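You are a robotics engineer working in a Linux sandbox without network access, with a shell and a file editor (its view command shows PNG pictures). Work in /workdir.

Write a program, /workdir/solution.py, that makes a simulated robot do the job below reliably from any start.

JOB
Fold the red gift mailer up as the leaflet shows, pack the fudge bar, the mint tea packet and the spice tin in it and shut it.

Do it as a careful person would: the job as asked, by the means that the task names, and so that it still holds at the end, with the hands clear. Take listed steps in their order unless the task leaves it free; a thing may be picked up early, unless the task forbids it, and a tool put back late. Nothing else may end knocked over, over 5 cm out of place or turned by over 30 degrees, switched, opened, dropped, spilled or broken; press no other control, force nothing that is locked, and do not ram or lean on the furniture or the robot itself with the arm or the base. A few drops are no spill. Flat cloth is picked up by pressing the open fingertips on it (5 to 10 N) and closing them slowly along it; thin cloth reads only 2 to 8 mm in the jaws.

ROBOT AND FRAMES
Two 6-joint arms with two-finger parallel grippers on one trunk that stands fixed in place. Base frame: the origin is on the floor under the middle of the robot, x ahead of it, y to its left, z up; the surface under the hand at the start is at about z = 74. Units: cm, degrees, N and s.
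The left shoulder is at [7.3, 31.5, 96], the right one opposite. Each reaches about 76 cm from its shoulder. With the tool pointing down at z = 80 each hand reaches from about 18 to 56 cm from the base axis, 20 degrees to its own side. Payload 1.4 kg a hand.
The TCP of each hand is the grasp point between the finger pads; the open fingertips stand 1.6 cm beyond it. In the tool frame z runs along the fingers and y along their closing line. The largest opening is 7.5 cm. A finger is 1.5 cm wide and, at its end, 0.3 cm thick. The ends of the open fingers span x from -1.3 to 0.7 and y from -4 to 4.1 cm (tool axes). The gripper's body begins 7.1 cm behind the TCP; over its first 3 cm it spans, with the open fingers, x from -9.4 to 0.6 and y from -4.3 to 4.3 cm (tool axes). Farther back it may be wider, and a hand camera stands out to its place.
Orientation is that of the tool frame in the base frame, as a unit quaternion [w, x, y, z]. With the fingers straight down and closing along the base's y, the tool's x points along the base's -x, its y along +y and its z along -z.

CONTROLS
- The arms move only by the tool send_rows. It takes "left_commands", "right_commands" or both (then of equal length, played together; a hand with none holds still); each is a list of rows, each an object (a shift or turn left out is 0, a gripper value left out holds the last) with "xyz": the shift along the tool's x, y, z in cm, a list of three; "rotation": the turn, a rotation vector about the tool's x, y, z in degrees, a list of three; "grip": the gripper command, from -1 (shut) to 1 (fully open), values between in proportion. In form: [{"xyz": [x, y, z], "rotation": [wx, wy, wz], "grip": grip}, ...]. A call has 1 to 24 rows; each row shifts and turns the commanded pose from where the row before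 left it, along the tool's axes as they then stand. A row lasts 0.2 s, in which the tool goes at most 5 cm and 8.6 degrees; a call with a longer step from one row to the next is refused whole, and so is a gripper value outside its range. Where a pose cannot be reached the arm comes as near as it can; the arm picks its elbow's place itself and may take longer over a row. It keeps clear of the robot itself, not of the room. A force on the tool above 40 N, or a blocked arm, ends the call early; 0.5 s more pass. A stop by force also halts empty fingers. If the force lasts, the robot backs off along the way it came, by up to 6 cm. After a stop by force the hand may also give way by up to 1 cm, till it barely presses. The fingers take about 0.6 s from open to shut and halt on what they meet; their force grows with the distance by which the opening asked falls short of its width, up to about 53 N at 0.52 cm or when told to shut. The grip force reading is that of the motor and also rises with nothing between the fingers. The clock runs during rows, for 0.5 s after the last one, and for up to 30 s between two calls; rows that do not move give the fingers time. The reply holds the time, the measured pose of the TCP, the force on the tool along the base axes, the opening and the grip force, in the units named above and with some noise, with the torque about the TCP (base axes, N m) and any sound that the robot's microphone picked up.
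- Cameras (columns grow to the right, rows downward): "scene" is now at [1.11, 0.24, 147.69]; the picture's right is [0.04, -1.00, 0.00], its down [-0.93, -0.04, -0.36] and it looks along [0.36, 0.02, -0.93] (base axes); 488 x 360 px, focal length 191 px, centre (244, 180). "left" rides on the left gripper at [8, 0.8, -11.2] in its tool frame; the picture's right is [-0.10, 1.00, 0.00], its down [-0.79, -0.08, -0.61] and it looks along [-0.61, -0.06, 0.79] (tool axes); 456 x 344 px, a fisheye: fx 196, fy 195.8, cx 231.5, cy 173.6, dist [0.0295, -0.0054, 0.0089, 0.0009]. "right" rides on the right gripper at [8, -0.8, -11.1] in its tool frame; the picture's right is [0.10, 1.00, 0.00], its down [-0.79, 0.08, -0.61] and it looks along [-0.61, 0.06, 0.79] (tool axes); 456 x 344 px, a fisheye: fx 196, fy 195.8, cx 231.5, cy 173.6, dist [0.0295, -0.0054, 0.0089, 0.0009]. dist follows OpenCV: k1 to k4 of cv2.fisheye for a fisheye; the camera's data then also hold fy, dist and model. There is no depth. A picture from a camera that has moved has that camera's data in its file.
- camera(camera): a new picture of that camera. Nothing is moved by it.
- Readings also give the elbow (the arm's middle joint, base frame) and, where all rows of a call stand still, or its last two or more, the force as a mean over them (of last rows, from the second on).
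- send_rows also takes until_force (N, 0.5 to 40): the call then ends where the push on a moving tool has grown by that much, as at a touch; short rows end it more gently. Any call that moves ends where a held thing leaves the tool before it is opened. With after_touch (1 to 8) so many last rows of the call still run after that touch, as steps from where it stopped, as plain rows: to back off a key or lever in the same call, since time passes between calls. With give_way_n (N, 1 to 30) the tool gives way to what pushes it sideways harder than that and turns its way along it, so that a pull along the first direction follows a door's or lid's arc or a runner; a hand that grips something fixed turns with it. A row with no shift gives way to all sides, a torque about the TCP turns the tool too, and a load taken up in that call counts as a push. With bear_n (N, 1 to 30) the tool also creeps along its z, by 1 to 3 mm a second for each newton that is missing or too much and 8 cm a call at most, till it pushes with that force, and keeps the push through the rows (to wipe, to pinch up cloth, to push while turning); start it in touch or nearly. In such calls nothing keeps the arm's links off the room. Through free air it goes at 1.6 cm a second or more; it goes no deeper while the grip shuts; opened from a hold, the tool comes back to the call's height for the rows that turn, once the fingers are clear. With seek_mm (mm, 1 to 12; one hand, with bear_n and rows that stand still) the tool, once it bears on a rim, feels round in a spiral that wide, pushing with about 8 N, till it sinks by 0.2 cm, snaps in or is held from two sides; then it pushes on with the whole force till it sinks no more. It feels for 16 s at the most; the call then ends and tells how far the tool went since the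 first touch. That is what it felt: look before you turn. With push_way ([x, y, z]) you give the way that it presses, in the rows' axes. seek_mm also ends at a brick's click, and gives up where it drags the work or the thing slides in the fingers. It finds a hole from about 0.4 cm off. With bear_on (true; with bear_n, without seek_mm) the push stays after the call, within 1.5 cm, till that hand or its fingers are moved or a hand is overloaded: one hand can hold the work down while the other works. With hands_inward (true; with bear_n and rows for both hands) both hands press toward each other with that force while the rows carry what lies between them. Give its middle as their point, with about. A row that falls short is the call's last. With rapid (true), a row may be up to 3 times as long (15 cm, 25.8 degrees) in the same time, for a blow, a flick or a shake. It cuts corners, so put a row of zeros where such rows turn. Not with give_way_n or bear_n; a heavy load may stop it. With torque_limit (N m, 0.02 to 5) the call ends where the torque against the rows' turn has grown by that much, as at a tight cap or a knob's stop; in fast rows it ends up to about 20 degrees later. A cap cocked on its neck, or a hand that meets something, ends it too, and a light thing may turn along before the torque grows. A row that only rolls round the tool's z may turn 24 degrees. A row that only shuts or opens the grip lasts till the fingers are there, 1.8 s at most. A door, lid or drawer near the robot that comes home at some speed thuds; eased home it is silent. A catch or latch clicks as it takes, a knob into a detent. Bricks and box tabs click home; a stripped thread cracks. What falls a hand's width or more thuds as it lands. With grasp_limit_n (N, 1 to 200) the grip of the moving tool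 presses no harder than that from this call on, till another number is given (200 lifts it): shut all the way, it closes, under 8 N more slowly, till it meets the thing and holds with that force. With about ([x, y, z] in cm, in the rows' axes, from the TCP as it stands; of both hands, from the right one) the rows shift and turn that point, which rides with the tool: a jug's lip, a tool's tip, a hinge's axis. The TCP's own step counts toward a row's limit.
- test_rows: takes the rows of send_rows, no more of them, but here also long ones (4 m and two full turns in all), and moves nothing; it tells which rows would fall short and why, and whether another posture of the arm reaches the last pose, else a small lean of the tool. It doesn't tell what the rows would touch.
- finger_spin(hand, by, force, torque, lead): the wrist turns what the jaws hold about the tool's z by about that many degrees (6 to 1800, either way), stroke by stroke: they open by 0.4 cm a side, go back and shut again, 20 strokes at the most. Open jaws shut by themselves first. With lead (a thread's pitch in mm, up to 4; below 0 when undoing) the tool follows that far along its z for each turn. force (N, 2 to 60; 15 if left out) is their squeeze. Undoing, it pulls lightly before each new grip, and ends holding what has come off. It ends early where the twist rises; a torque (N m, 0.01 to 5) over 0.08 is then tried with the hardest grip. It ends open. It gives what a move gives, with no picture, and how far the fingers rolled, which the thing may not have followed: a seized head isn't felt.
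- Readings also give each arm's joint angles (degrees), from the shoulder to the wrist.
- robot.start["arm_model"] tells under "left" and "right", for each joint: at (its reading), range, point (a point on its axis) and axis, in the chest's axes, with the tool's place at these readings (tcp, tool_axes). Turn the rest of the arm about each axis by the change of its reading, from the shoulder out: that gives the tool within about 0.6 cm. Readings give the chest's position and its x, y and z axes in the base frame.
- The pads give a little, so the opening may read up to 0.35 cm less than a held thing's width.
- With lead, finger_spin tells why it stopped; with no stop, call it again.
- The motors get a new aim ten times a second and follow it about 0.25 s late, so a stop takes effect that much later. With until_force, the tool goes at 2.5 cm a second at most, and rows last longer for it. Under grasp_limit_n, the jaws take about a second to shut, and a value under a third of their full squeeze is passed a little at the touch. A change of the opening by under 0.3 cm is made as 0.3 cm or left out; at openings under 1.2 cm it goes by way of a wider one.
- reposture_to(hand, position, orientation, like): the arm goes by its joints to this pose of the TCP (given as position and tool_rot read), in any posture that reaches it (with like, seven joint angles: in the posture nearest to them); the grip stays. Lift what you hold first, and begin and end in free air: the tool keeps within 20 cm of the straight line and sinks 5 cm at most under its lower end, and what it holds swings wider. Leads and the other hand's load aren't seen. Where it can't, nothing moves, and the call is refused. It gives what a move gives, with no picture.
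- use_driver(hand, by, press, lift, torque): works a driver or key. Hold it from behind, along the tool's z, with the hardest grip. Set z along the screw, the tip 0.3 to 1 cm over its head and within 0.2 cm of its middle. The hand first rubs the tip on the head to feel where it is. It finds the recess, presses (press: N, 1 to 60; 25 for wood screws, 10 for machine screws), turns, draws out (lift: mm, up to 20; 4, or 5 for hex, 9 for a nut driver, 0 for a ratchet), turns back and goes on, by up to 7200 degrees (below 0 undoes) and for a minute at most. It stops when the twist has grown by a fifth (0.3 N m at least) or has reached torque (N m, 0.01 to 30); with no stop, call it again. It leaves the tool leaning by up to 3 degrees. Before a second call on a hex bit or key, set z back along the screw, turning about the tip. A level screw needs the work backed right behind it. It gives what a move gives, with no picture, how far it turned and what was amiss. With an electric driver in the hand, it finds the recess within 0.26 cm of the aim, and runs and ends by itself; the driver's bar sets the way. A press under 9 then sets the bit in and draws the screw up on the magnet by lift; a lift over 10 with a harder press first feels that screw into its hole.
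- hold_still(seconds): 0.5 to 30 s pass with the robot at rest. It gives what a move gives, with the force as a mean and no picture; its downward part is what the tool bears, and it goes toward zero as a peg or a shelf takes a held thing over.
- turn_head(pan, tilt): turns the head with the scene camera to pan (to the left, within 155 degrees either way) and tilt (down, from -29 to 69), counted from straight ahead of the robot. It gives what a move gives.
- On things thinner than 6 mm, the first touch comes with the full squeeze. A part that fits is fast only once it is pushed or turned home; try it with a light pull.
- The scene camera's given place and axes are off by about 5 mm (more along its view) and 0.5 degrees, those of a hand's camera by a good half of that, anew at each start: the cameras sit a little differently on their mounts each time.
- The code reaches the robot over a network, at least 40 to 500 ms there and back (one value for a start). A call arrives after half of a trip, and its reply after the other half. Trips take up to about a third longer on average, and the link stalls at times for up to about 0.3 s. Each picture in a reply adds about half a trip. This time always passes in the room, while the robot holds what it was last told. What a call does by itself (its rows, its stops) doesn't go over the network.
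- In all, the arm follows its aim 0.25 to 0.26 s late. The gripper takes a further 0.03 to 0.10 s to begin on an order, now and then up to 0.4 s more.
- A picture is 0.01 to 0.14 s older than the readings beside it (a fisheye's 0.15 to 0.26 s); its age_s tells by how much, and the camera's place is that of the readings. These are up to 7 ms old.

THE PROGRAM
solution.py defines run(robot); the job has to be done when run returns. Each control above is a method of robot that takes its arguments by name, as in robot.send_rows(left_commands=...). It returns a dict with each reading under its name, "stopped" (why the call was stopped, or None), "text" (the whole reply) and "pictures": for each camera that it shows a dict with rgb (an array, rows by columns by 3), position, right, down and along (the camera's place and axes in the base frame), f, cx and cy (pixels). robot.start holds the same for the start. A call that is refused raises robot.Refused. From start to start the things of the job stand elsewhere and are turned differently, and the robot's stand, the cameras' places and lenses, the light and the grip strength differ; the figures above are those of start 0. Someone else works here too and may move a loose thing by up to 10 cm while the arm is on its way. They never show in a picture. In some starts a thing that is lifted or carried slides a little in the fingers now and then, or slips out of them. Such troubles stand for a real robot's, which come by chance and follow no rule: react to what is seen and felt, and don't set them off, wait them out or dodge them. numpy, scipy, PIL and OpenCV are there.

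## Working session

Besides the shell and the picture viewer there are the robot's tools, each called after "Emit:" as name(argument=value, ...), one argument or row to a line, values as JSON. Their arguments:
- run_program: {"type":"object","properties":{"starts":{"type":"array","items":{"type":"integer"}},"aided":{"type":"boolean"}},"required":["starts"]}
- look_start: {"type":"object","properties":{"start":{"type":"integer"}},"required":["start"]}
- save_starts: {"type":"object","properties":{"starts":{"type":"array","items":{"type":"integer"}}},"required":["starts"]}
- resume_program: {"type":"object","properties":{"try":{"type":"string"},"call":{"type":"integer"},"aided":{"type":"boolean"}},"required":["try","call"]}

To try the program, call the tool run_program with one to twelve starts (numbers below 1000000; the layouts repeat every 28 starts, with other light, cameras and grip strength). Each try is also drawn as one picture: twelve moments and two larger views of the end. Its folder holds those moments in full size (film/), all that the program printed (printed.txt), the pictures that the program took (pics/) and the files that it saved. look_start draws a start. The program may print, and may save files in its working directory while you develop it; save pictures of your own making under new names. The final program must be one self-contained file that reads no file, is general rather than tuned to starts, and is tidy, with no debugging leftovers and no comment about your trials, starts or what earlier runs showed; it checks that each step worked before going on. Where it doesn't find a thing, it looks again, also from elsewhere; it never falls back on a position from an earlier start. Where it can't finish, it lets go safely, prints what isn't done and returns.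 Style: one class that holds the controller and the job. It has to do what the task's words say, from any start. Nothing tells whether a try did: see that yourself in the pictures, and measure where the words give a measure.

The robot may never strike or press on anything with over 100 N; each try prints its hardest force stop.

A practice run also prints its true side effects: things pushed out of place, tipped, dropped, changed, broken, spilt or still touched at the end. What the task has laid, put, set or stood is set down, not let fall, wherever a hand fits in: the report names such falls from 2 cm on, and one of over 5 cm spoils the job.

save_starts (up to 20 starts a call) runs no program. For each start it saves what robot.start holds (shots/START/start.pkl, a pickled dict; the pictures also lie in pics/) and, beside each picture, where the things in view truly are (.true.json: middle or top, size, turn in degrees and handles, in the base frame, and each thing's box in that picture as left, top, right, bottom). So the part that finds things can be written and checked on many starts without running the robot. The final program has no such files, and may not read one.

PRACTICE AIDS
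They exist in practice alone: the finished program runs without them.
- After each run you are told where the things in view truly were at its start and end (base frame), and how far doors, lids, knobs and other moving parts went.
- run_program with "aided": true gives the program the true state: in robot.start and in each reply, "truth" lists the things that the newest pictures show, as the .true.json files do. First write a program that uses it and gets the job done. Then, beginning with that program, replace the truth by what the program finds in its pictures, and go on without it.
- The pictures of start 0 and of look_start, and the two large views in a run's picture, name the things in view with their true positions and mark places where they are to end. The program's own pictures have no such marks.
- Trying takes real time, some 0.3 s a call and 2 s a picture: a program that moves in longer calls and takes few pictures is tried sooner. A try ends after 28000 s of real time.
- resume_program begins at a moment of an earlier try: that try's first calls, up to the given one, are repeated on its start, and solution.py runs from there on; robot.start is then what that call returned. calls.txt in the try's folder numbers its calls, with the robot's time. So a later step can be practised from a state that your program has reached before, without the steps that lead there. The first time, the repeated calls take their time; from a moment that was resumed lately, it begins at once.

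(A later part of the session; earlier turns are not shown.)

```bash
cd /workdir; ls; wc -l src/*; cat src/00_head.py src/10_arm.py
```

```text
dev
geo.py
last.sh
pics
res.sh
runs
shots
show.sh
solution.py
src
start0
v
   185 src/00_head.py
   216 src/10_arm.py
   410 src/20_see.py
    83 src/25_table.py
    89 src/30_start.py
   136 src/35_push.py
   400 src/40_fold.py
   181 src/50_pack.py
    98 src/60_shut.py
   101 src/70_job.py
  1899 total
"""Folds the red gift mailer, packs the three treats in it and shuts it.

Lengths are in cm, forces in N and angles in degrees (joints in radians). The mailer's frame has its
origin under the middle of the base, x to the right and y toward the lid. Moves are written for the
right hand and mirrored for the left one.
"""
import re

import cv2
import numpy as np
from scipy.ndimage import gaussian_filter1d, map_coordinates
from scipy.spatial.transform import Rotation

HANDS = ('left', 'right')
SIDE = {'left': -1, 'right': 1}
OTHER = {'left': 'right', 'right': 'left'}
TABLE = 74.0
CARD = 0.3
BOX_PLACE = np.array([38.5, 0.])
UP = np.array([0., 0., 1.])

# Half the length and width of each treat, and their common height.
TREATS = {'fudge bar': (4.25, 2.1), 'mint tea packet': (3.5, 2.4), 'spice tin': (2.7, 2.7)}
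THICK = 1.8
# Their places in the box: x and level.
PACKED_AT = {'fudge bar': (-2.8, CARD), 'mint tea packet': (2.9, CARD), 'spice tin': (0, CARD + THICK)}

# The six moving joints: servo stiffness (N cm / rad), friction band, sag, backlash and give under load.
JOINTS = [0, 1, 3, 4, 5, 6]
STIFFNESS = np.array([8000, 8000, 8000, 1050, 1050, 1050.])
FRICTION = np.radians([0.32, 0.46, 0.36, 0.45, 0.62, 0.5])
LOAD_FRICTION = 0.13
SAG = np.radians([0, -0.1, -0.25, 0.1, 0, 0])
BACKLASH = np.radians([0.16, 0.06, 0.03, 0.04, 0.08, 0.05])
GIVE = np.radians([0.05, 0.04, 0.08, 0.5, 0.5, 0.5]) / 100
CHEST = np.array([0, 0, 92]), np.array([15, 40, 8])
TIP = np.array([-0.05, 0, 1.6])
NOSE = np.array([0.4, 0, 1.5])
NEAR_PAD = np.array([0.2, 3.75, 1.55])
FAR_PAD = np.array([0.6, -3.75, 1.55])
WEDGE = np.array([0.4, 1.9, 1.5])

# Panels: name -> (parent, a point of the crease, its axis, outline on the flat blank).
def _mirrored(points):
    return [(-x, y) for x, y in reversed(points)]


def _whole(half):
    return half + _mirrored(half)


PANELS = {
    'base': (None, None, None, _whole([(9.33, -5.65), (9.33, 5.65)])),
    'front': ('base', (0, -5.65), (-1, 0), _whole([(.4, -12.03), (.87, -12.45), (1, -12.95), (9, -12.95), (9, -5.65)])),
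    'back': ('base', (0, 5.65), (1, 0), _whole([(9, 5.65), (9, 12.95)])),
    'lid': ('back', (0, 12.95), (1, 0), _whole([(8.19, 12.95), (8.19, 23.91)])),
    'flap': ('lid', (0, 23.91), (1, 0), _whole([(7.48, 23.91), (7.48, 28.4), (7.27, 29.3), (6.8, 29.95), (6.15, 30.42),
                                               (5.3, 30.58)])),
}
_EAR = [(9, 5.85), (13.7, 5.85), (14.05, 6.2), (14.05, 11.08), (11.6, 12.52), (9, 12.7)]
for _hand, _s in SIDE.items():
    for _name, _parent, _x, _outline in (
            ('front ear', 'front', 9, [(x, -y) for x, y in reversed(_EAR)]),
            ('back ear', 'back', 9, _EAR),
            ('wing', 'lid', 8.19, [(8.19, 13.15), (10, 13.63), (11.75, 14.88), (13.3, 16.55), (14.34, 17.95),
                                   (14.34, 21.18), (8.19, 23.38)]),
            ('outer', 'base', 9.33, [(9.33, -5.76), (16.63, -5.76), (16.63, 5.76), (9.33, 5.76)]),
            ('top', _hand + ' outer', 16.63, [(16.63, -5.35), (17.31, -5.33), (17.31, 5.33), (16.63, 5.35)]),
            ('inner', _hand + ' top', 17.31, [(17.31, -5.33), (24.2, -5.05), (24.2, 5.05), (17.31, 5.33)])):
        PANELS[f'{_hand} {_name}'] = (_parent, (_s * _x, 0), (0, -_s), _outline if _s > 0 else _mirrored(_outline))
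NAMES = list(PANELS)
# The angles that each kind of crease can be found at.
SWING = {'front': (0, 103), 'back': (0, 109), 'lid': (-42, 97), 'flap': (0, 109), 'ear': (-36, 109), 'wing': (-24, 109),
         'outer': (0, 91), 'inner': (0, 181)}

# Places where a finger can push the flat blank's right half, with the way into the card; and how the blank slides.
PUSH_PLACES = ([((24.2, y), 180) for y in (-2.7, 0, 2.7)] + [((x, 5.2), -90) for x in (17, 21.5)]
               + [((x, -5.2), 90) for x in (17, 21.5)] + [((x, -12.95), 90) for x in (3, 7.5)]
               + [((14.05, -8.6), 180), ((14.05, 8.6), 180), ((14.34, 19.5), 180), ((11.5, 22.2), -110),
                  ((7.48, 26.5), 180), ((2.5, 30.58), -90)])
SLIDE_CENTRE = 6.2j
SLIDE_RADIUS = 15.

# Edges of an open finger that its own camera sees against the table (tool frame, the finger at +y).
FINGER_EDGES = [[(0.7, 4.01, 1.2), (0.7, 4.4, -1.0)], [(0.7, 4.76, -2.0), (0.7, 5.89, -4.7)],
                [(-0.2, 3.75, 1.56), (-0.7, 3.75, 1.31)], [(-1.37, 3.75, 0.6), (-3.17, 3.75, -2.2)]]

# Layout of the estimate: mailer pose, crease angles, and the errors of the arms and the cameras.
POSE = slice(0, 6)
CREASE = {name: 5 + i for i, name in enumerate(NAMES) if i}
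OFFSET = {'left': slice(22, 28), 'right': slice(28, 34)}
MOUNT = {'left': slice(34, 40), 'right': slice(40, 46), 'scene': slice(46, 52)}
LENS = {'left': 52, 'right': 53, 'scene': 54}
SIZE = 55


class Trouble(Exception):
    """A step can't go on as planned."""


def unit(v):
    v = np.asarray(v, float)
    return v / (np.linalg.norm(v, axis=-1, keepdims=True) + 1e-12)


def cross(a, b):
    return np.stack([a[..., 1] * b[..., 2] - a[..., 2] * b[..., 1], a[..., 2] * b[..., 0] - a[..., 0] * b[..., 2],
                     a[..., 0] * b[..., 1] - a[..., 1] * b[..., 0]], -1)


def turn(v):
    """Rotation matrix of a rotation vector in radians."""
    return cv2.Rodrigues(np.asarray(v, float))[0]


def turn_of(matrix):
    return Rotation.from_matrix(matrix).as_rotvec()


def about(axis, degrees):
    return turn(np.radians(degrees) * np.asarray(axis, float))


def heading(degrees):
    return np.array([np.cos(np.radians(degrees)), np.sin(np.radians(degrees)), 0.])


def aim(camera, out=0., back=0.):
    """Fingers down with the camera toward an azimuth, then the wrist leaned toward +x (out) and +y (back)."""
    x = heading(camera)
    return about((-1, 0, 0), back) @ about((0, 1, 0), out) @ np.column_stack([x, cross(-UP, x), -UP])


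def leaning(camera, lean):
    """Fingers down with the camera toward an azimuth, and the wrist leaned that way too."""
    return about(heading(camera + 90), lean) @ aim(camera)


def bent(panel, point, **angles):
    """Place and axes of a point of the flat blank's right half, with creases folded by some degrees."""
    name = panel if panel in PANELS else 'right ' + panel.replace('_', ' ')
    point, axes = np.asarray(point, float), np.eye(3)
    while name != 'base':
        parent, pivot, axis, _ = PANELS[name]
        rot = about([*axis, 0], angles.get(name.replace('right ', '').replace(' ', '_'), 0))
        pivot = np.array([*pivot, CARD / 2])
        point, axes, name = pivot + rot @ (point - pivot), rot @ axes, parent
    return point, axes


def sample(image, pixels):
    return map_coordinates(image, [pixels[..., 1], pixels[..., 0]], order=1, mode='nearest')


class MailerJob:
    def __init__(self, robot):
        self.robot = robot
        self.reading = robot.start
        chest = np.array(robot.start['chest position'], float)
        self.arms = {}
        for hand in HANDS:
            model = robot.start['arm_model'][hand]
            self.arms[hand] = dict(
                at=np.radians(model['at'])[JOINTS], limits=np.radians(model['range'])[JOINTS],
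                points=np.array(model['point'])[JOINTS] + chest, axes=unit(np.array(model['axis'])[JOINTS]),
                tcp=np.array(model['tcp']) + chest, tool=Rotation.from_matrix(np.array(model['tool_axes']).T).as_matrix())
        self.x = np.zeros(SIZE)
        spread = np.zeros(SIZE)
        spread[:22] = 1e-3
        for hand in HANDS:
            spread[OFFSET[hand]] = np.radians([.6, .5, .5, 2, 2, 2])
            spread[MOUNT[hand]] = [.3] * 3 + [.007] * 3
        spread[MOUNT['scene']] = [.6] * 3 + [.01] * 3
        spread[list(LENS.values())] = .005
        self.cov = np.diag(spread ** 2)
        self.drift = {hand: np.zeros(6) for hand in HANDS}
        self.last_way = {hand: np.zeros(6) for hand in HANDS}
        self.commanded, self.goal, self.force, self.pinned, self.treats = {}, {}, {}, {}, {}
        self.unsettled, self.done, self.clicks, self.front_holder = set(), set(), 0, None
        self.edge = self.leaflet_map = self.blank_place = self.hooked = None
        self.beyond = dict.fromkeys([*CREASE, 'upright'], 0.)
        for hand in HANDS:
            self.settle(hand)
        self.build_model()

    # ---------------------------------------------------------------- arms

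    def chain(self, hand, q):
        """Tool position and axes, and the joints' points and axes, at joint angles q."""
        arm = self.arms[hand]
        rot, shift, points, axes = np.eye(3), np.zeros(3), np.empty((6, 3)), np.empty((6, 3))
        for i in range(6):
            points[i], axes[i] = rot @ arm['points'][i] + shift, rot @ arm['axes'][i]
            rot = rot @ turn(arm['axes'][i] * (q[i] - arm['at'][i]))
            shift = points[i] - rot @ arm['points'][i]
        return rot @ arm['tcp'] + shift, rot @ arm['tool'], points, axes

    def solve(self, hand, position, rot, q):
        """Joint angles near q for a tool pose, and how far they miss it."""
        limits = self.arms[hand]['limits']
        for _ in range(40):
            p, r, points, axes = self.chain(hand, q)
            miss = np.r_[position - p, 20 * turn_of(rot @ r.T)]
            if np.abs(miss).max() < 3e-3:
                break
            jac = np.hstack([cross(axes, p - points), 20 * axes])
            step = np.linalg.solve(jac @ jac.T + .5 * np.eye(6), jac @ miss)
            q = np.clip(q + step * min(1, .4 / np.abs(step).max()), limits[:, 0] + .01, limits[:, 1] - .01)
        return q, np.abs(miss).max()

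    def note(self, reply):
        self.reading = reply
        self.clicks += str(reply.get('heard')).count('click')

    def read_pose(self, hand):
        w, x, y, z = self.reading[hand + '_tool_rot']
        return np.array(self.reading[hand + '_position'], float), Rotation.from_quat([x, y, z, w]).as_matrix()

    def read_joints(self, hand):
        return self.solve(hand, *self.read_pose(hand), np.radians(self.reading[hand + '_joint angles'])[JOINTS])[0]

    def weight(self, hand, q):
        """The torque of the arm's own weight on its joints."""
        p, rot, points, axes = self.chain(hand, q)
        masses = [(points[1:3].mean(0), 14, 1), (points[2:4].mean(0), 10, 2), (points[3:5].mean(0), 4, 3),
                  (p + rot @ [-3, 0, -12], 10, 5)]
        return sum((np.arange(6) <= last) * cross(axes, at - points)[:, 2] * -weight for at, weight, last in masses)

    def compliance(self, hand, q, offset):
        """How many cm a tool point yields to each newton on it."""
        p, rot, points, axes = self.chain(hand, q)
        levers = cross(axes, p + rot @ offset - points)
        return levers.T * (1 / STIFFNESS + GIVE) @ levers

    def bend(self, hand, q):
        """What backlash and the arm's own weight add to the joint angles that the motors read."""
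        return GIVE * (self.weight(hand, q) - [0, 780, 440, 37, 0, 0]) - BACKLASH * self.last_way[hand]

    def joint_error(self, hand, q):
        return self.x[OFFSET[hand]] + self.drift[hand] + self.bend(hand, q)

    def joints(self, hand):
        q = self.read_joints(hand)
        return q + self.joint_error(hand, q)

    def point(self, hand, offset=TIP):
        """Where a point of the tool truly is."""
        p, rot = self.chain(hand, self.joints(hand))[:2]
        return p + rot @ offset

    def settle(self, hand):
        """Takes the place where the hand is as the start of its next move."""
        self.commanded[hand] = self.read_pose(hand)
        self.goal[hand] = self.joints(hand)
        self.force[hand] = np.zeros(3)

    def anchor(self, hand):
        """After a move that was cut short, makes sure again of the pose that the robot's rows start from."""
        self.unsettled.discard(hand)
        p, rot = self.commanded[hand]
        x, y, z, w = Rotation.from_matrix(rot).as_quat()
        try:
            self.reading = self.robot.reposture_to(hand=hand, position=p.tolist(), orientation=[w, x, y, z],
                                                   like=list(self.reading[hand + '_joint angles']))
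        except self.robot.Refused:
            self.unsettled.add(hand)

    def route(self, hand, stops, offset=TIP, pace=2.5, grip=None):
        """Rows (joints, grip, force, offset) that lead a tool point straight through stops in the base frame.

        A stop may give: at (the point's place), rot, grip, push (force on the surroundings), pace (cm a row), rows,
        and pad (a new offset on a finger pad, which the jaws then open or close to).
        """
        q, force, rows = self.goal[hand], self.force[hand], []
        p, rot = self.chain(hand, q)[:2]
        p = p + rot @ offset
        for stop in stops:
            p1, rot1, offset1 = np.asarray(stop.get('at', p), float), stop.get('rot', rot), stop.get('pad', offset)
            force1, swing = np.asarray(stop.get('push', (0, 0, 0)), float), turn_of(rot.T @ rot1)
            length = max(np.linalg.norm(p1 - p) / stop.get('pace', pace), np.degrees(np.linalg.norm(swing)) / 5,
                         abs(offset1[1] - offset[1]) / .3)
            count = max(stop.get('rows', 1), int(np.ceil(length + np.linalg.norm(force1 - force) / 5 - .05)))
            for t in np.arange(1, count + 1) / count:
                r, point = rot @ turn(swing * t), offset + (offset1 - offset) * t
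                q, miss = self.solve(hand, p + (p1 - p) * t - r @ point, r, q)
                if miss > .5:
                    raise Trouble(f'the {hand} hand cannot reach {np.round(p1).tolist()}')
                jaws = min(abs(point[1]) / 1.875 - 1, 1) if 'pad' in stop else stop.get('grip', grip)
                rows.append((q, jaws, force + (force1 - force) * t, point))
            p, rot, force, offset = p1, rot1, force1, offset1
        return rows

    def command(self, hand, q, force, offset):
        """The pose to ask for, so that the arm stands at q and exerts a force despite its errors and softness."""
        self.last_way[hand] = np.clip(self.last_way[hand] + (q - self.goal[hand]) / np.radians(.15), -1, 1)
        self.goal[hand], self.force[hand] = q, force
        p, rot, points, axes = self.chain(hand, q)
        torque = cross(axes, p + rot @ offset - points) @ force
        friction = FRICTION + LOAD_FRICTION * np.abs(self.weight(hand, q) - torque) / STIFFNESS
        q = q - self.joint_error(hand, q) + SAG + friction * self.last_way[hand] + torque * (1 / STIFFNESS + GIVE)
        limits = self.arms[hand]['limits']
        return self.chain(hand, np.clip(q, limits[:, 0] + .01, limits[:, 1] - .01))[:2]

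    def play(self, routes, **options):
        """Runs routes of one or both hands in step."""
        targets = []
        for i in range(max(len(rows) for rows in routes.values())):
            rows = {hand: rows[min(i, len(rows) - 1)] for hand, rows in routes.items()}
            targets.append({hand: (*self.command(hand, q, force, offset), grip) for hand, (q, grip, force, offset) in rows.items()})
        self.send(targets, **options)

    def send(self, targets, carrying=False, **options):
        """Commands poses and grips in turn. Card that slips from between the fingers doesn't end the move."""
        while targets:
            commands, reached = {hand + '_commands': [] for hand in targets[0]}, [0]
            while len(reached) <= 24 and reached[-1] < len(targets):
                target = targets[reached[-1]]
                steps = {hand: (self.commanded[hand][1].T @ (p - self.commanded[hand][0]), turn_of(self.commanded[hand][1].T @ rot))
                         for hand, (p, rot, _) in target.items()}
                parts = 1 + int(max(max(np.linalg.norm(shift) / 4.9, np.degrees(np.linalg.norm(swing)) / 8.4)
                                    for shift, swing in steps.values()))
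                for hand, (shift, swing) in steps.items():
                    row = {'xyz': (shift / parts).tolist(), 'rotation': np.degrees(swing / parts).tolist()}
                    if target[hand][2] is not None:
                        row['grip'] = float(np.clip(target[hand][2], -1, 1))
                    commands[hand + '_commands'].append(row)
                    p, rot = self.commanded[hand]
                    self.commanded[hand] = p + rot @ shift / parts, rot @ turn(swing / parts)
                reached.append(reached[-1] + (parts == 1))
            self.note(self.robot.send_rows(**commands, **options))
            short = next((f'{key}: {note}' for key, note in self.reading.items() if 'out of reach' in key), '')
            stopped = self.reading['stopped'] or short
            row = re.search(r'row (\d+)', stopped)
            row = min(int(row[1]), len(reached) - 1) if row else len(reached) - 1
            if stopped:
                self.unsettled.update(targets[0])
            if 'left the tool' in stopped and not carrying:
                self.commanded.update({hand: self.read_pose(hand) for hand in targets[0]})
                targets = targets[min(reached[row], len(targets) - 1):]
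            elif self.reading['stopped'] or short and row < len(reached) - 1:
                for hand in targets[0]:
                    self.settle(hand)
                raise Trouble(stopped)
            else:
                targets = targets[reached[-1]:]

    def move(self, hand, *stops, offset=TIP, pace=2.5, grip=None, **options):
        """Moves one hand. If the other one pins the mailer, it takes up most of the sideways push."""
        routes, other = {hand: self.route(hand, stops, offset, pace, grip)}, OTHER[hand]
        if other in self.pinned:
            press, point = self.pinned[other]
            routes[other] = [(self.goal[other], None, press - np.clip(.7 * row[2], -4, 4) * [1, 1, 0], point)
                             for row in routes[hand]]
        self.play(routes, **options)

    def set_grip(self, hand, grip, **options):
        self.send([{hand: (*self.commanded[hand], grip)}], **options)

    def posture(self, hand, at, rot, offset=TIP):
        """Joint angles for a tool pose with the elbow up, or None."""
        p = np.asarray(at, float) - rot @ offset
        wrist = p + rot @ [-4.4, 0, -17] - self.arms[hand]['points'][0]
        for roll in (0, 1.3, -1.3):
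            q, miss = self.solve(hand, p, rot, np.array([np.arctan2(wrist[1], wrist[0]), .5, 1.4, .9, 1.57, roll]))
            if miss < .05 and q[2] > .55:
                return q
        return None

    def can_reach(self, hand, at, rot):
        """Whether the fingertips get to a place with room in the joints and clear of the robot's chest."""
        q = self.posture(hand, at, rot, NOSE)
        if q is None or np.abs(self.arms[hand]['limits'] - q[:, None]).min() < .06:
            return False
        p, rot, points, _ = self.chain(hand, q)
        parts = (p + np.vstack(self.hand_hulls(7.5)) @ rot.T, 2.5), (points[3:], 6.5)
        return all(np.linalg.norm(np.maximum(np.abs(part - CHEST[0]) - CHEST[1], 0), axis=1).min() > gap for part, gap in parts)

    def swing(self, hand, goals, grip=None):
        """Rows that take the arm by its joints through postures, in free air."""
        if hand in self.unsettled:
            self.anchor(hand)
        q, rows = self.goal[hand], []
        for goal in goals:
            poses = [self.chain(hand, q + (goal - q) * t)[:2] for t in np.linspace(0, 1, 6)]
            length = max(max(np.linalg.norm(b[0] - a[0]) / 3.8, np.degrees(np.linalg.norm(turn_of(a[1].T @ b[1]))) / 7)
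                         for a, b in zip(poses, poses[1:]))
            count = int(5 * length) + 1
            rows += [(q + (goal - q) * t, grip, np.zeros(3), TIP) for t in np.arange(1, count + 1) / count]
            q = goal
        return rows

    def hand_hulls(self, width):
        """Corner points of the convex parts of a hand in its tool frame."""
        w = width / 2
        finger = np.array([(.8, 0, 1.6), (-.9, 0, 1.6), (.8, .35, 1.6), (-.9, .35, 1.6), (1, .9, -1.3), (-3.4, .9, -1.3),
                           (1.2, 2.4, -5), (1.2, 2.4, -7.2), (1.2, 0, -7.2), (-9.4, 0, -7.2), (-9.4, 2.4, -7.2)]) + [0, w, 0]
        blocks = [((-9.4, 1.2), (-4.3, 4.3), (-10.1, -6.4)), ((-7.6, -1.2), (-3.2, 3.2), (-22, -10)),
                  ((-1.2, 10.3), (-2.4, 2.4), (-15, -10.5))]
        return [finger, finger * [1, -1, 1]] + [np.array([(x, y, z) for x in xs for y in ys for z in zs], float)
                                                for xs, ys, zs in blocks]
```

```bash
cd /workdir; cat src/60_shut.py src/70_job.py
```

```text
    # ---------------------------------------------------------------- wings, flap and lid

    def fold_wing(self, hand, target=172):
        """Sweeps a wing round, flat on the lid, since it springs back. The lid gives way forward, then backward."""
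        def stop(angle, force=1.3):
            given = max(rest, -14) + 6
            lid = np.interp(angle, (0, 25, 100, 170), (rest + 2, given, given, min(rest, -12) - 8)) if force else rest
            at, axes = bent('wing', (np.interp(angle, (100, 150), (12.3, 13)), 19, -.6), back=self.angle('back'), lid=lid, wing=angle)
            return dict(at=at, rot=about(UP, np.interp(angle, (20, 140), (-5, -44))) @ aim(-120, 68), push=force * axes[:, 2], pace=1)

        self.take_front(OTHER[hand])
        start, rest = self.angle(hand + ' wing'), self.angle('lid')
        first = stop(start - 28, 0)
        self.travel(hand, dict(first, at=first['at'] + [7, 0, 0]), grip=-1)
        self.work(hand, dict(first, pace=1.5), *[stop(angle) for angle in np.linspace(start, target, 12)])
        self.log('over', hand)
        self.wait(5)
        stops = [dict(stop(angle), push=(0, 0, 0), pace=2) for angle in np.linspace(target - 20, 75, 4)]
        self.work(hand, *stops, dict(at=stops[-1]['at'] + [12, -2, 2]))
        self.expect(15, hand, wing=98)
        self.expect(6, lid=min(rest, -22))
        self.look()

    def lid_point(self, lean, flap, reach, depth=CARD / 2):
        """A point on the flap (reach above 0) or on the lid, by its distance from their crease, and that panel's axes.

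        lean is the lid's angle forward from upright.
        """
        back = self.angle('back')
        return bent('flap' if reach > 0 else 'lid', (3.5, 23.91 + reach, depth), back=back, lid=lean + 90 - back, flap=flap)

    def lid_lean(self):
        return self.angle('back') + self.angle('lid') - 90

    def bend_flap(self, hand, lean=-55., flap=125.):
        """Grips the tuck flap and turns it forward while the lid gives way backward."""
        def stop(lean, flap, reach=3., force=0.):
            normal = self.lid_point(lean, 0, -1)[1]
            return dict(at=self.lid_point(lean, flap, reach)[0], rot=aim(0, 50, min(-lean - flap, -5)), pace=1,
                        push=-force * (normal[:, 2] + .5 * normal[:, 1]))

        self.take_front(OTHER[hand])
        start = self.lid_lean(), self.angle('flap')
        first = stop(*start)
        self.travel(hand, dict(first, at=first['at'] + [17, 0, 2]), grip=.3)
        self.work(hand, dict(first, at=first['at'] + [6, 0, 1.5], pace=2), first)
        self.set_grip(hand, -1, grasp_limit_n=30)
        self.log(f"flap held {self.reading[hand + '_gripper_width']}", hand)
        self.work(hand, *[stop(*angles, 3, min(i, 3)) for i, angles in enumerate(np.linspace(start, (lean, flap), 9))])
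        self.log('bent', hand)
        self.wait(5)
        rest = .62 * (lean + 7), .62 * (flap - 7)
        self.work(hand, *[stop(*angles) for angles in np.linspace((lean, flap), rest, 4)[1:]])
        self.set_grip(hand, 0)
        self.work(hand, dict(at=stop(*rest, 5)['at'] + [15, 0, 0], pace=2))
        self.expect(10, lid=rest[0] + 3, flap=rest[1])
        self.look()

    def straddle(self, lean, flap, tilt, slack, reach, force=0.):
        """The front fingertip on the flap and the other finger behind the lid, with the tool tilted forward."""
        rot = aim(0, 48, -tilt)
        front = self.lid_point(lean, flap, reach, 0)[0]
        crease = self.lid_point(lean, flap, 0, 0)[0]
        depth = max(0, (crease - front) @ heading(90 + tilt)[[2, 0, 1]])
        width = (front - crease) @ rot[:, 1] + depth * np.tan(np.radians(max(lean - tilt, 0))) + slack
        return dict(at=front, rot=rot, pad=np.array([.4, np.clip(width, .3, 7.5) / 2, 1.5]), push=-force * UP, pace=.7)

    def catch_flap(self, hand):
        """Presses the flap down with one finger, then closes the other on the lid: the two make a wedge in the jaws."""
        lean, flap = self.lid_lean(), self.angle('flap')
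        first, low = self.straddle(lean, flap - 20, 0, 3, 5.5), max(.6 * lean, -15)
        self.travel(hand, dict(first, at=first['at'] + [13, 0, 1]), offset=first['pad'], grip=first['pad'][1] / 1.875 - 1)
        last = self.straddle(low + 2, 122, -5, 3, 4.4, 3.5)
        self.work(hand, dict(first, pace=1.5), self.straddle(.7 * lean, flap + 2, -3, 3, 5.2, 1),
                  self.straddle(low, 100, -4, 3, 4.9, 2.5), last, offset=first['pad'])
        self.check(hand, last['pad'], 1.5)
        self.work(hand, self.wedge(-3), offset=last['pad'])
        self.log(f"w {self.reading[hand + '_gripper_width']}", hand, WEDGE)
        self.check(hand, WEDGE, 1.7)

    def wedge(self, lean):
        return dict(self.straddle(lean, 123, max(lean - 33, -8), 0, 3.9, 3.5), pad=WEDGE)

    def shut_lid(self, hand):
        """Leads the wedge down until the flap is behind the front wall, then presses the lid home."""
        for lean in (10, 20, 30, 40, 48, 56, 65):
            stop = self.wedge(lean)
            self.work(hand, stop, offset=WEDGE)
            self.log(f"w {self.reading[hand + '_gripper_width']}", hand, WEDGE)
            if abs(self.local(hand, WEDGE)[2] - stop['at'][2] - .4) > 1.4:
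                raise Trouble('the lid does not follow')
        wide = np.array([.4, -3.5, 1.5])
        self.work(hand, dict(rot=aim(0, 48, -3), pad=wide, push=(0, 0, -2.5), rows=8), offset=WEDGE * [1, -1, 1])
        self.work(hand, *[dict(at=self.lid_point(lean, 100, -4.2, 0)[0], push=(0, 0, -2.5), pace=.6) for lean in (72, 81, 90)],
                  dict(push=(0, 0, -8), rows=6), offset=wide)
        self.log('pressed', hand, wide)
        self.work(hand, dict(at=self.local(hand, wide) + [0, 0, .5]), dict(at=(6, 0, 13), pace=1), dict(at=(20, 0, 14)), offset=wide)

    # ---------------------------------------------------------------- the job

    def recover(self):
        """Lets go of everything, parks the hands and looks the mailer over."""
        for hand in sorted(HANDS, key=lambda hand: hand in self.pinned):
            self.pinned.pop(hand, None)
            try:
                x, y, z = self.local(hand)
                if z < 14:
                    self.work(hand, dict(at=(x, y, z)))
                    self.set_grip(hand, max(self.reading[hand + '_gripper_width'] / 3.75 - 1, -.3), grasp_limit_n=200)
                    self.work(hand, dict(at=(x + 5 * (10 < x < 30), y, max(z, 11))), dict(at=(max(x + 5, 20), y, 14)))
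            except Trouble:
                self.settle(hand)
            self.park(hand)
        self.front_holder = None
        self.doubt(0, 7)

    def insist(self, what, done, step, *arguments, tries=4):
        """Repeats a step till it is seen to have worked."""
        for _ in range(tries):
            if not done():
                self.log(f'>> {what}')
                try:
                    step(*arguments)
                except Trouble as trouble:
                    self.log(f'TROUBLE {trouble}')
                    self.recover()
                    if self.blank_place:
                        self.look(3)
        if not done():
            raise Trouble(what)

    def place_blank(self):
        """Brings the blank to where the hands reach all of it; once it is creased, roughly there will do.

        Gives the hand that is nearer to its wing.
        """
        slack = 1 if self.angle('back') < 5 else 3.5
        if not self.treats or self.misplaced(complex(*self.x[:2]), self.x[5], self.blank_place, slack) > 0:
            self.park(*HANDS)
            self.clear_table(self.blank_place)
            self.look(3)
            self.align(self.blank_place)
        return min(HANDS, key=lambda hand: self.homeward(hand, self.placed(hand, dict(at=(10, 23, 0)))['at']))

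    def raise_front(self):
        hand = self.place_blank()
        (self.fold_front if self.angle('front') > 10 else self.crease_front if self.angle('back') > 5 else self.crease_back)(hand)

    def raise_rear(self):
        hand = self.place_blank()
        (self.fold_back if self.angle('back') > 22 else self.raise_back)(hand)

    def close_side(self, hand):
        self.take_front(OTHER[hand])
        clicks, rolled = self.clicks, self.angle(hand + ' top') + self.angle(hand + ' inner')
        if rolled + self.angle(hand + ' outer') < 12:
            return self.crease_side(hand)
        standing = rolled > 160 and self.angle(hand + ' outer') > 80
        if self.done and not standing:
            self.open_wing(hand)
        for _ in range(2):
            if not self.done and self.angle('back') < 84.5:
                self.straighten_back(hand)
        if standing:
            self.travel(hand, dict(at=(22, -4, 13), rot=aim(-90, 0, -21)), dict(at=(9, -2, 11), rot=aim(-90, 0, -21)), grip=-.3)
        else:
            self.roll_side(hand)
        self.latch_side(hand, clicks)

    def close_lid(self, hand):
        self.take_front(OTHER[hand])
        self.catch_flap(hand)
        self.leave_front()
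        self.park(OTHER[hand])
        self.shut_lid(hand)
        self.expect(4, lid=90, flap=90)
        self.look(1)

    def do_job(self):
        self.insist('the blank is not found', lambda: self.blank_place, self.calibrate)
        self.insist('the front wall is not up', lambda: self.angle('front') > 70, self.raise_front, tries=12)
        if not self.done:
            self.insist('the back wall is not up', lambda: self.angle('back') > 86, self.raise_rear, tries=6)
        for hand in (OTHER[self.hooked], self.hooked):
            if hand in self.done:
                continue
            for wall in ('back', 'front'):
                self.insist(f'the {hand} {wall} ear is not in', lambda: self.angle(f'{hand} {wall} ear') > 82, self.fold_ear, hand, wall)
            self.insist(f'the {hand} side is not latched', lambda: hand in self.done, self.close_side, hand, tries=6)
        self.insist('the tuck flap is not bent', lambda: self.angle('flap') > 58, self.bend_flap, self.hooked)
        if self.treats:
            self.free_hands()
        for name in TREATS:
            self.insist(f'the {name} is not packed', lambda: name not in self.treats, self.pack, name, tries=6)
        for hand in HANDS:
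            self.insist(f'the {hand} wing is not folded', lambda: self.angle(hand + ' wing') > 90, self.fold_wing, hand)
        self.insist('the lid is not shut', lambda: self.lid_lean() > 84, self.close_lid, 'right')
        self.free_hands()
```

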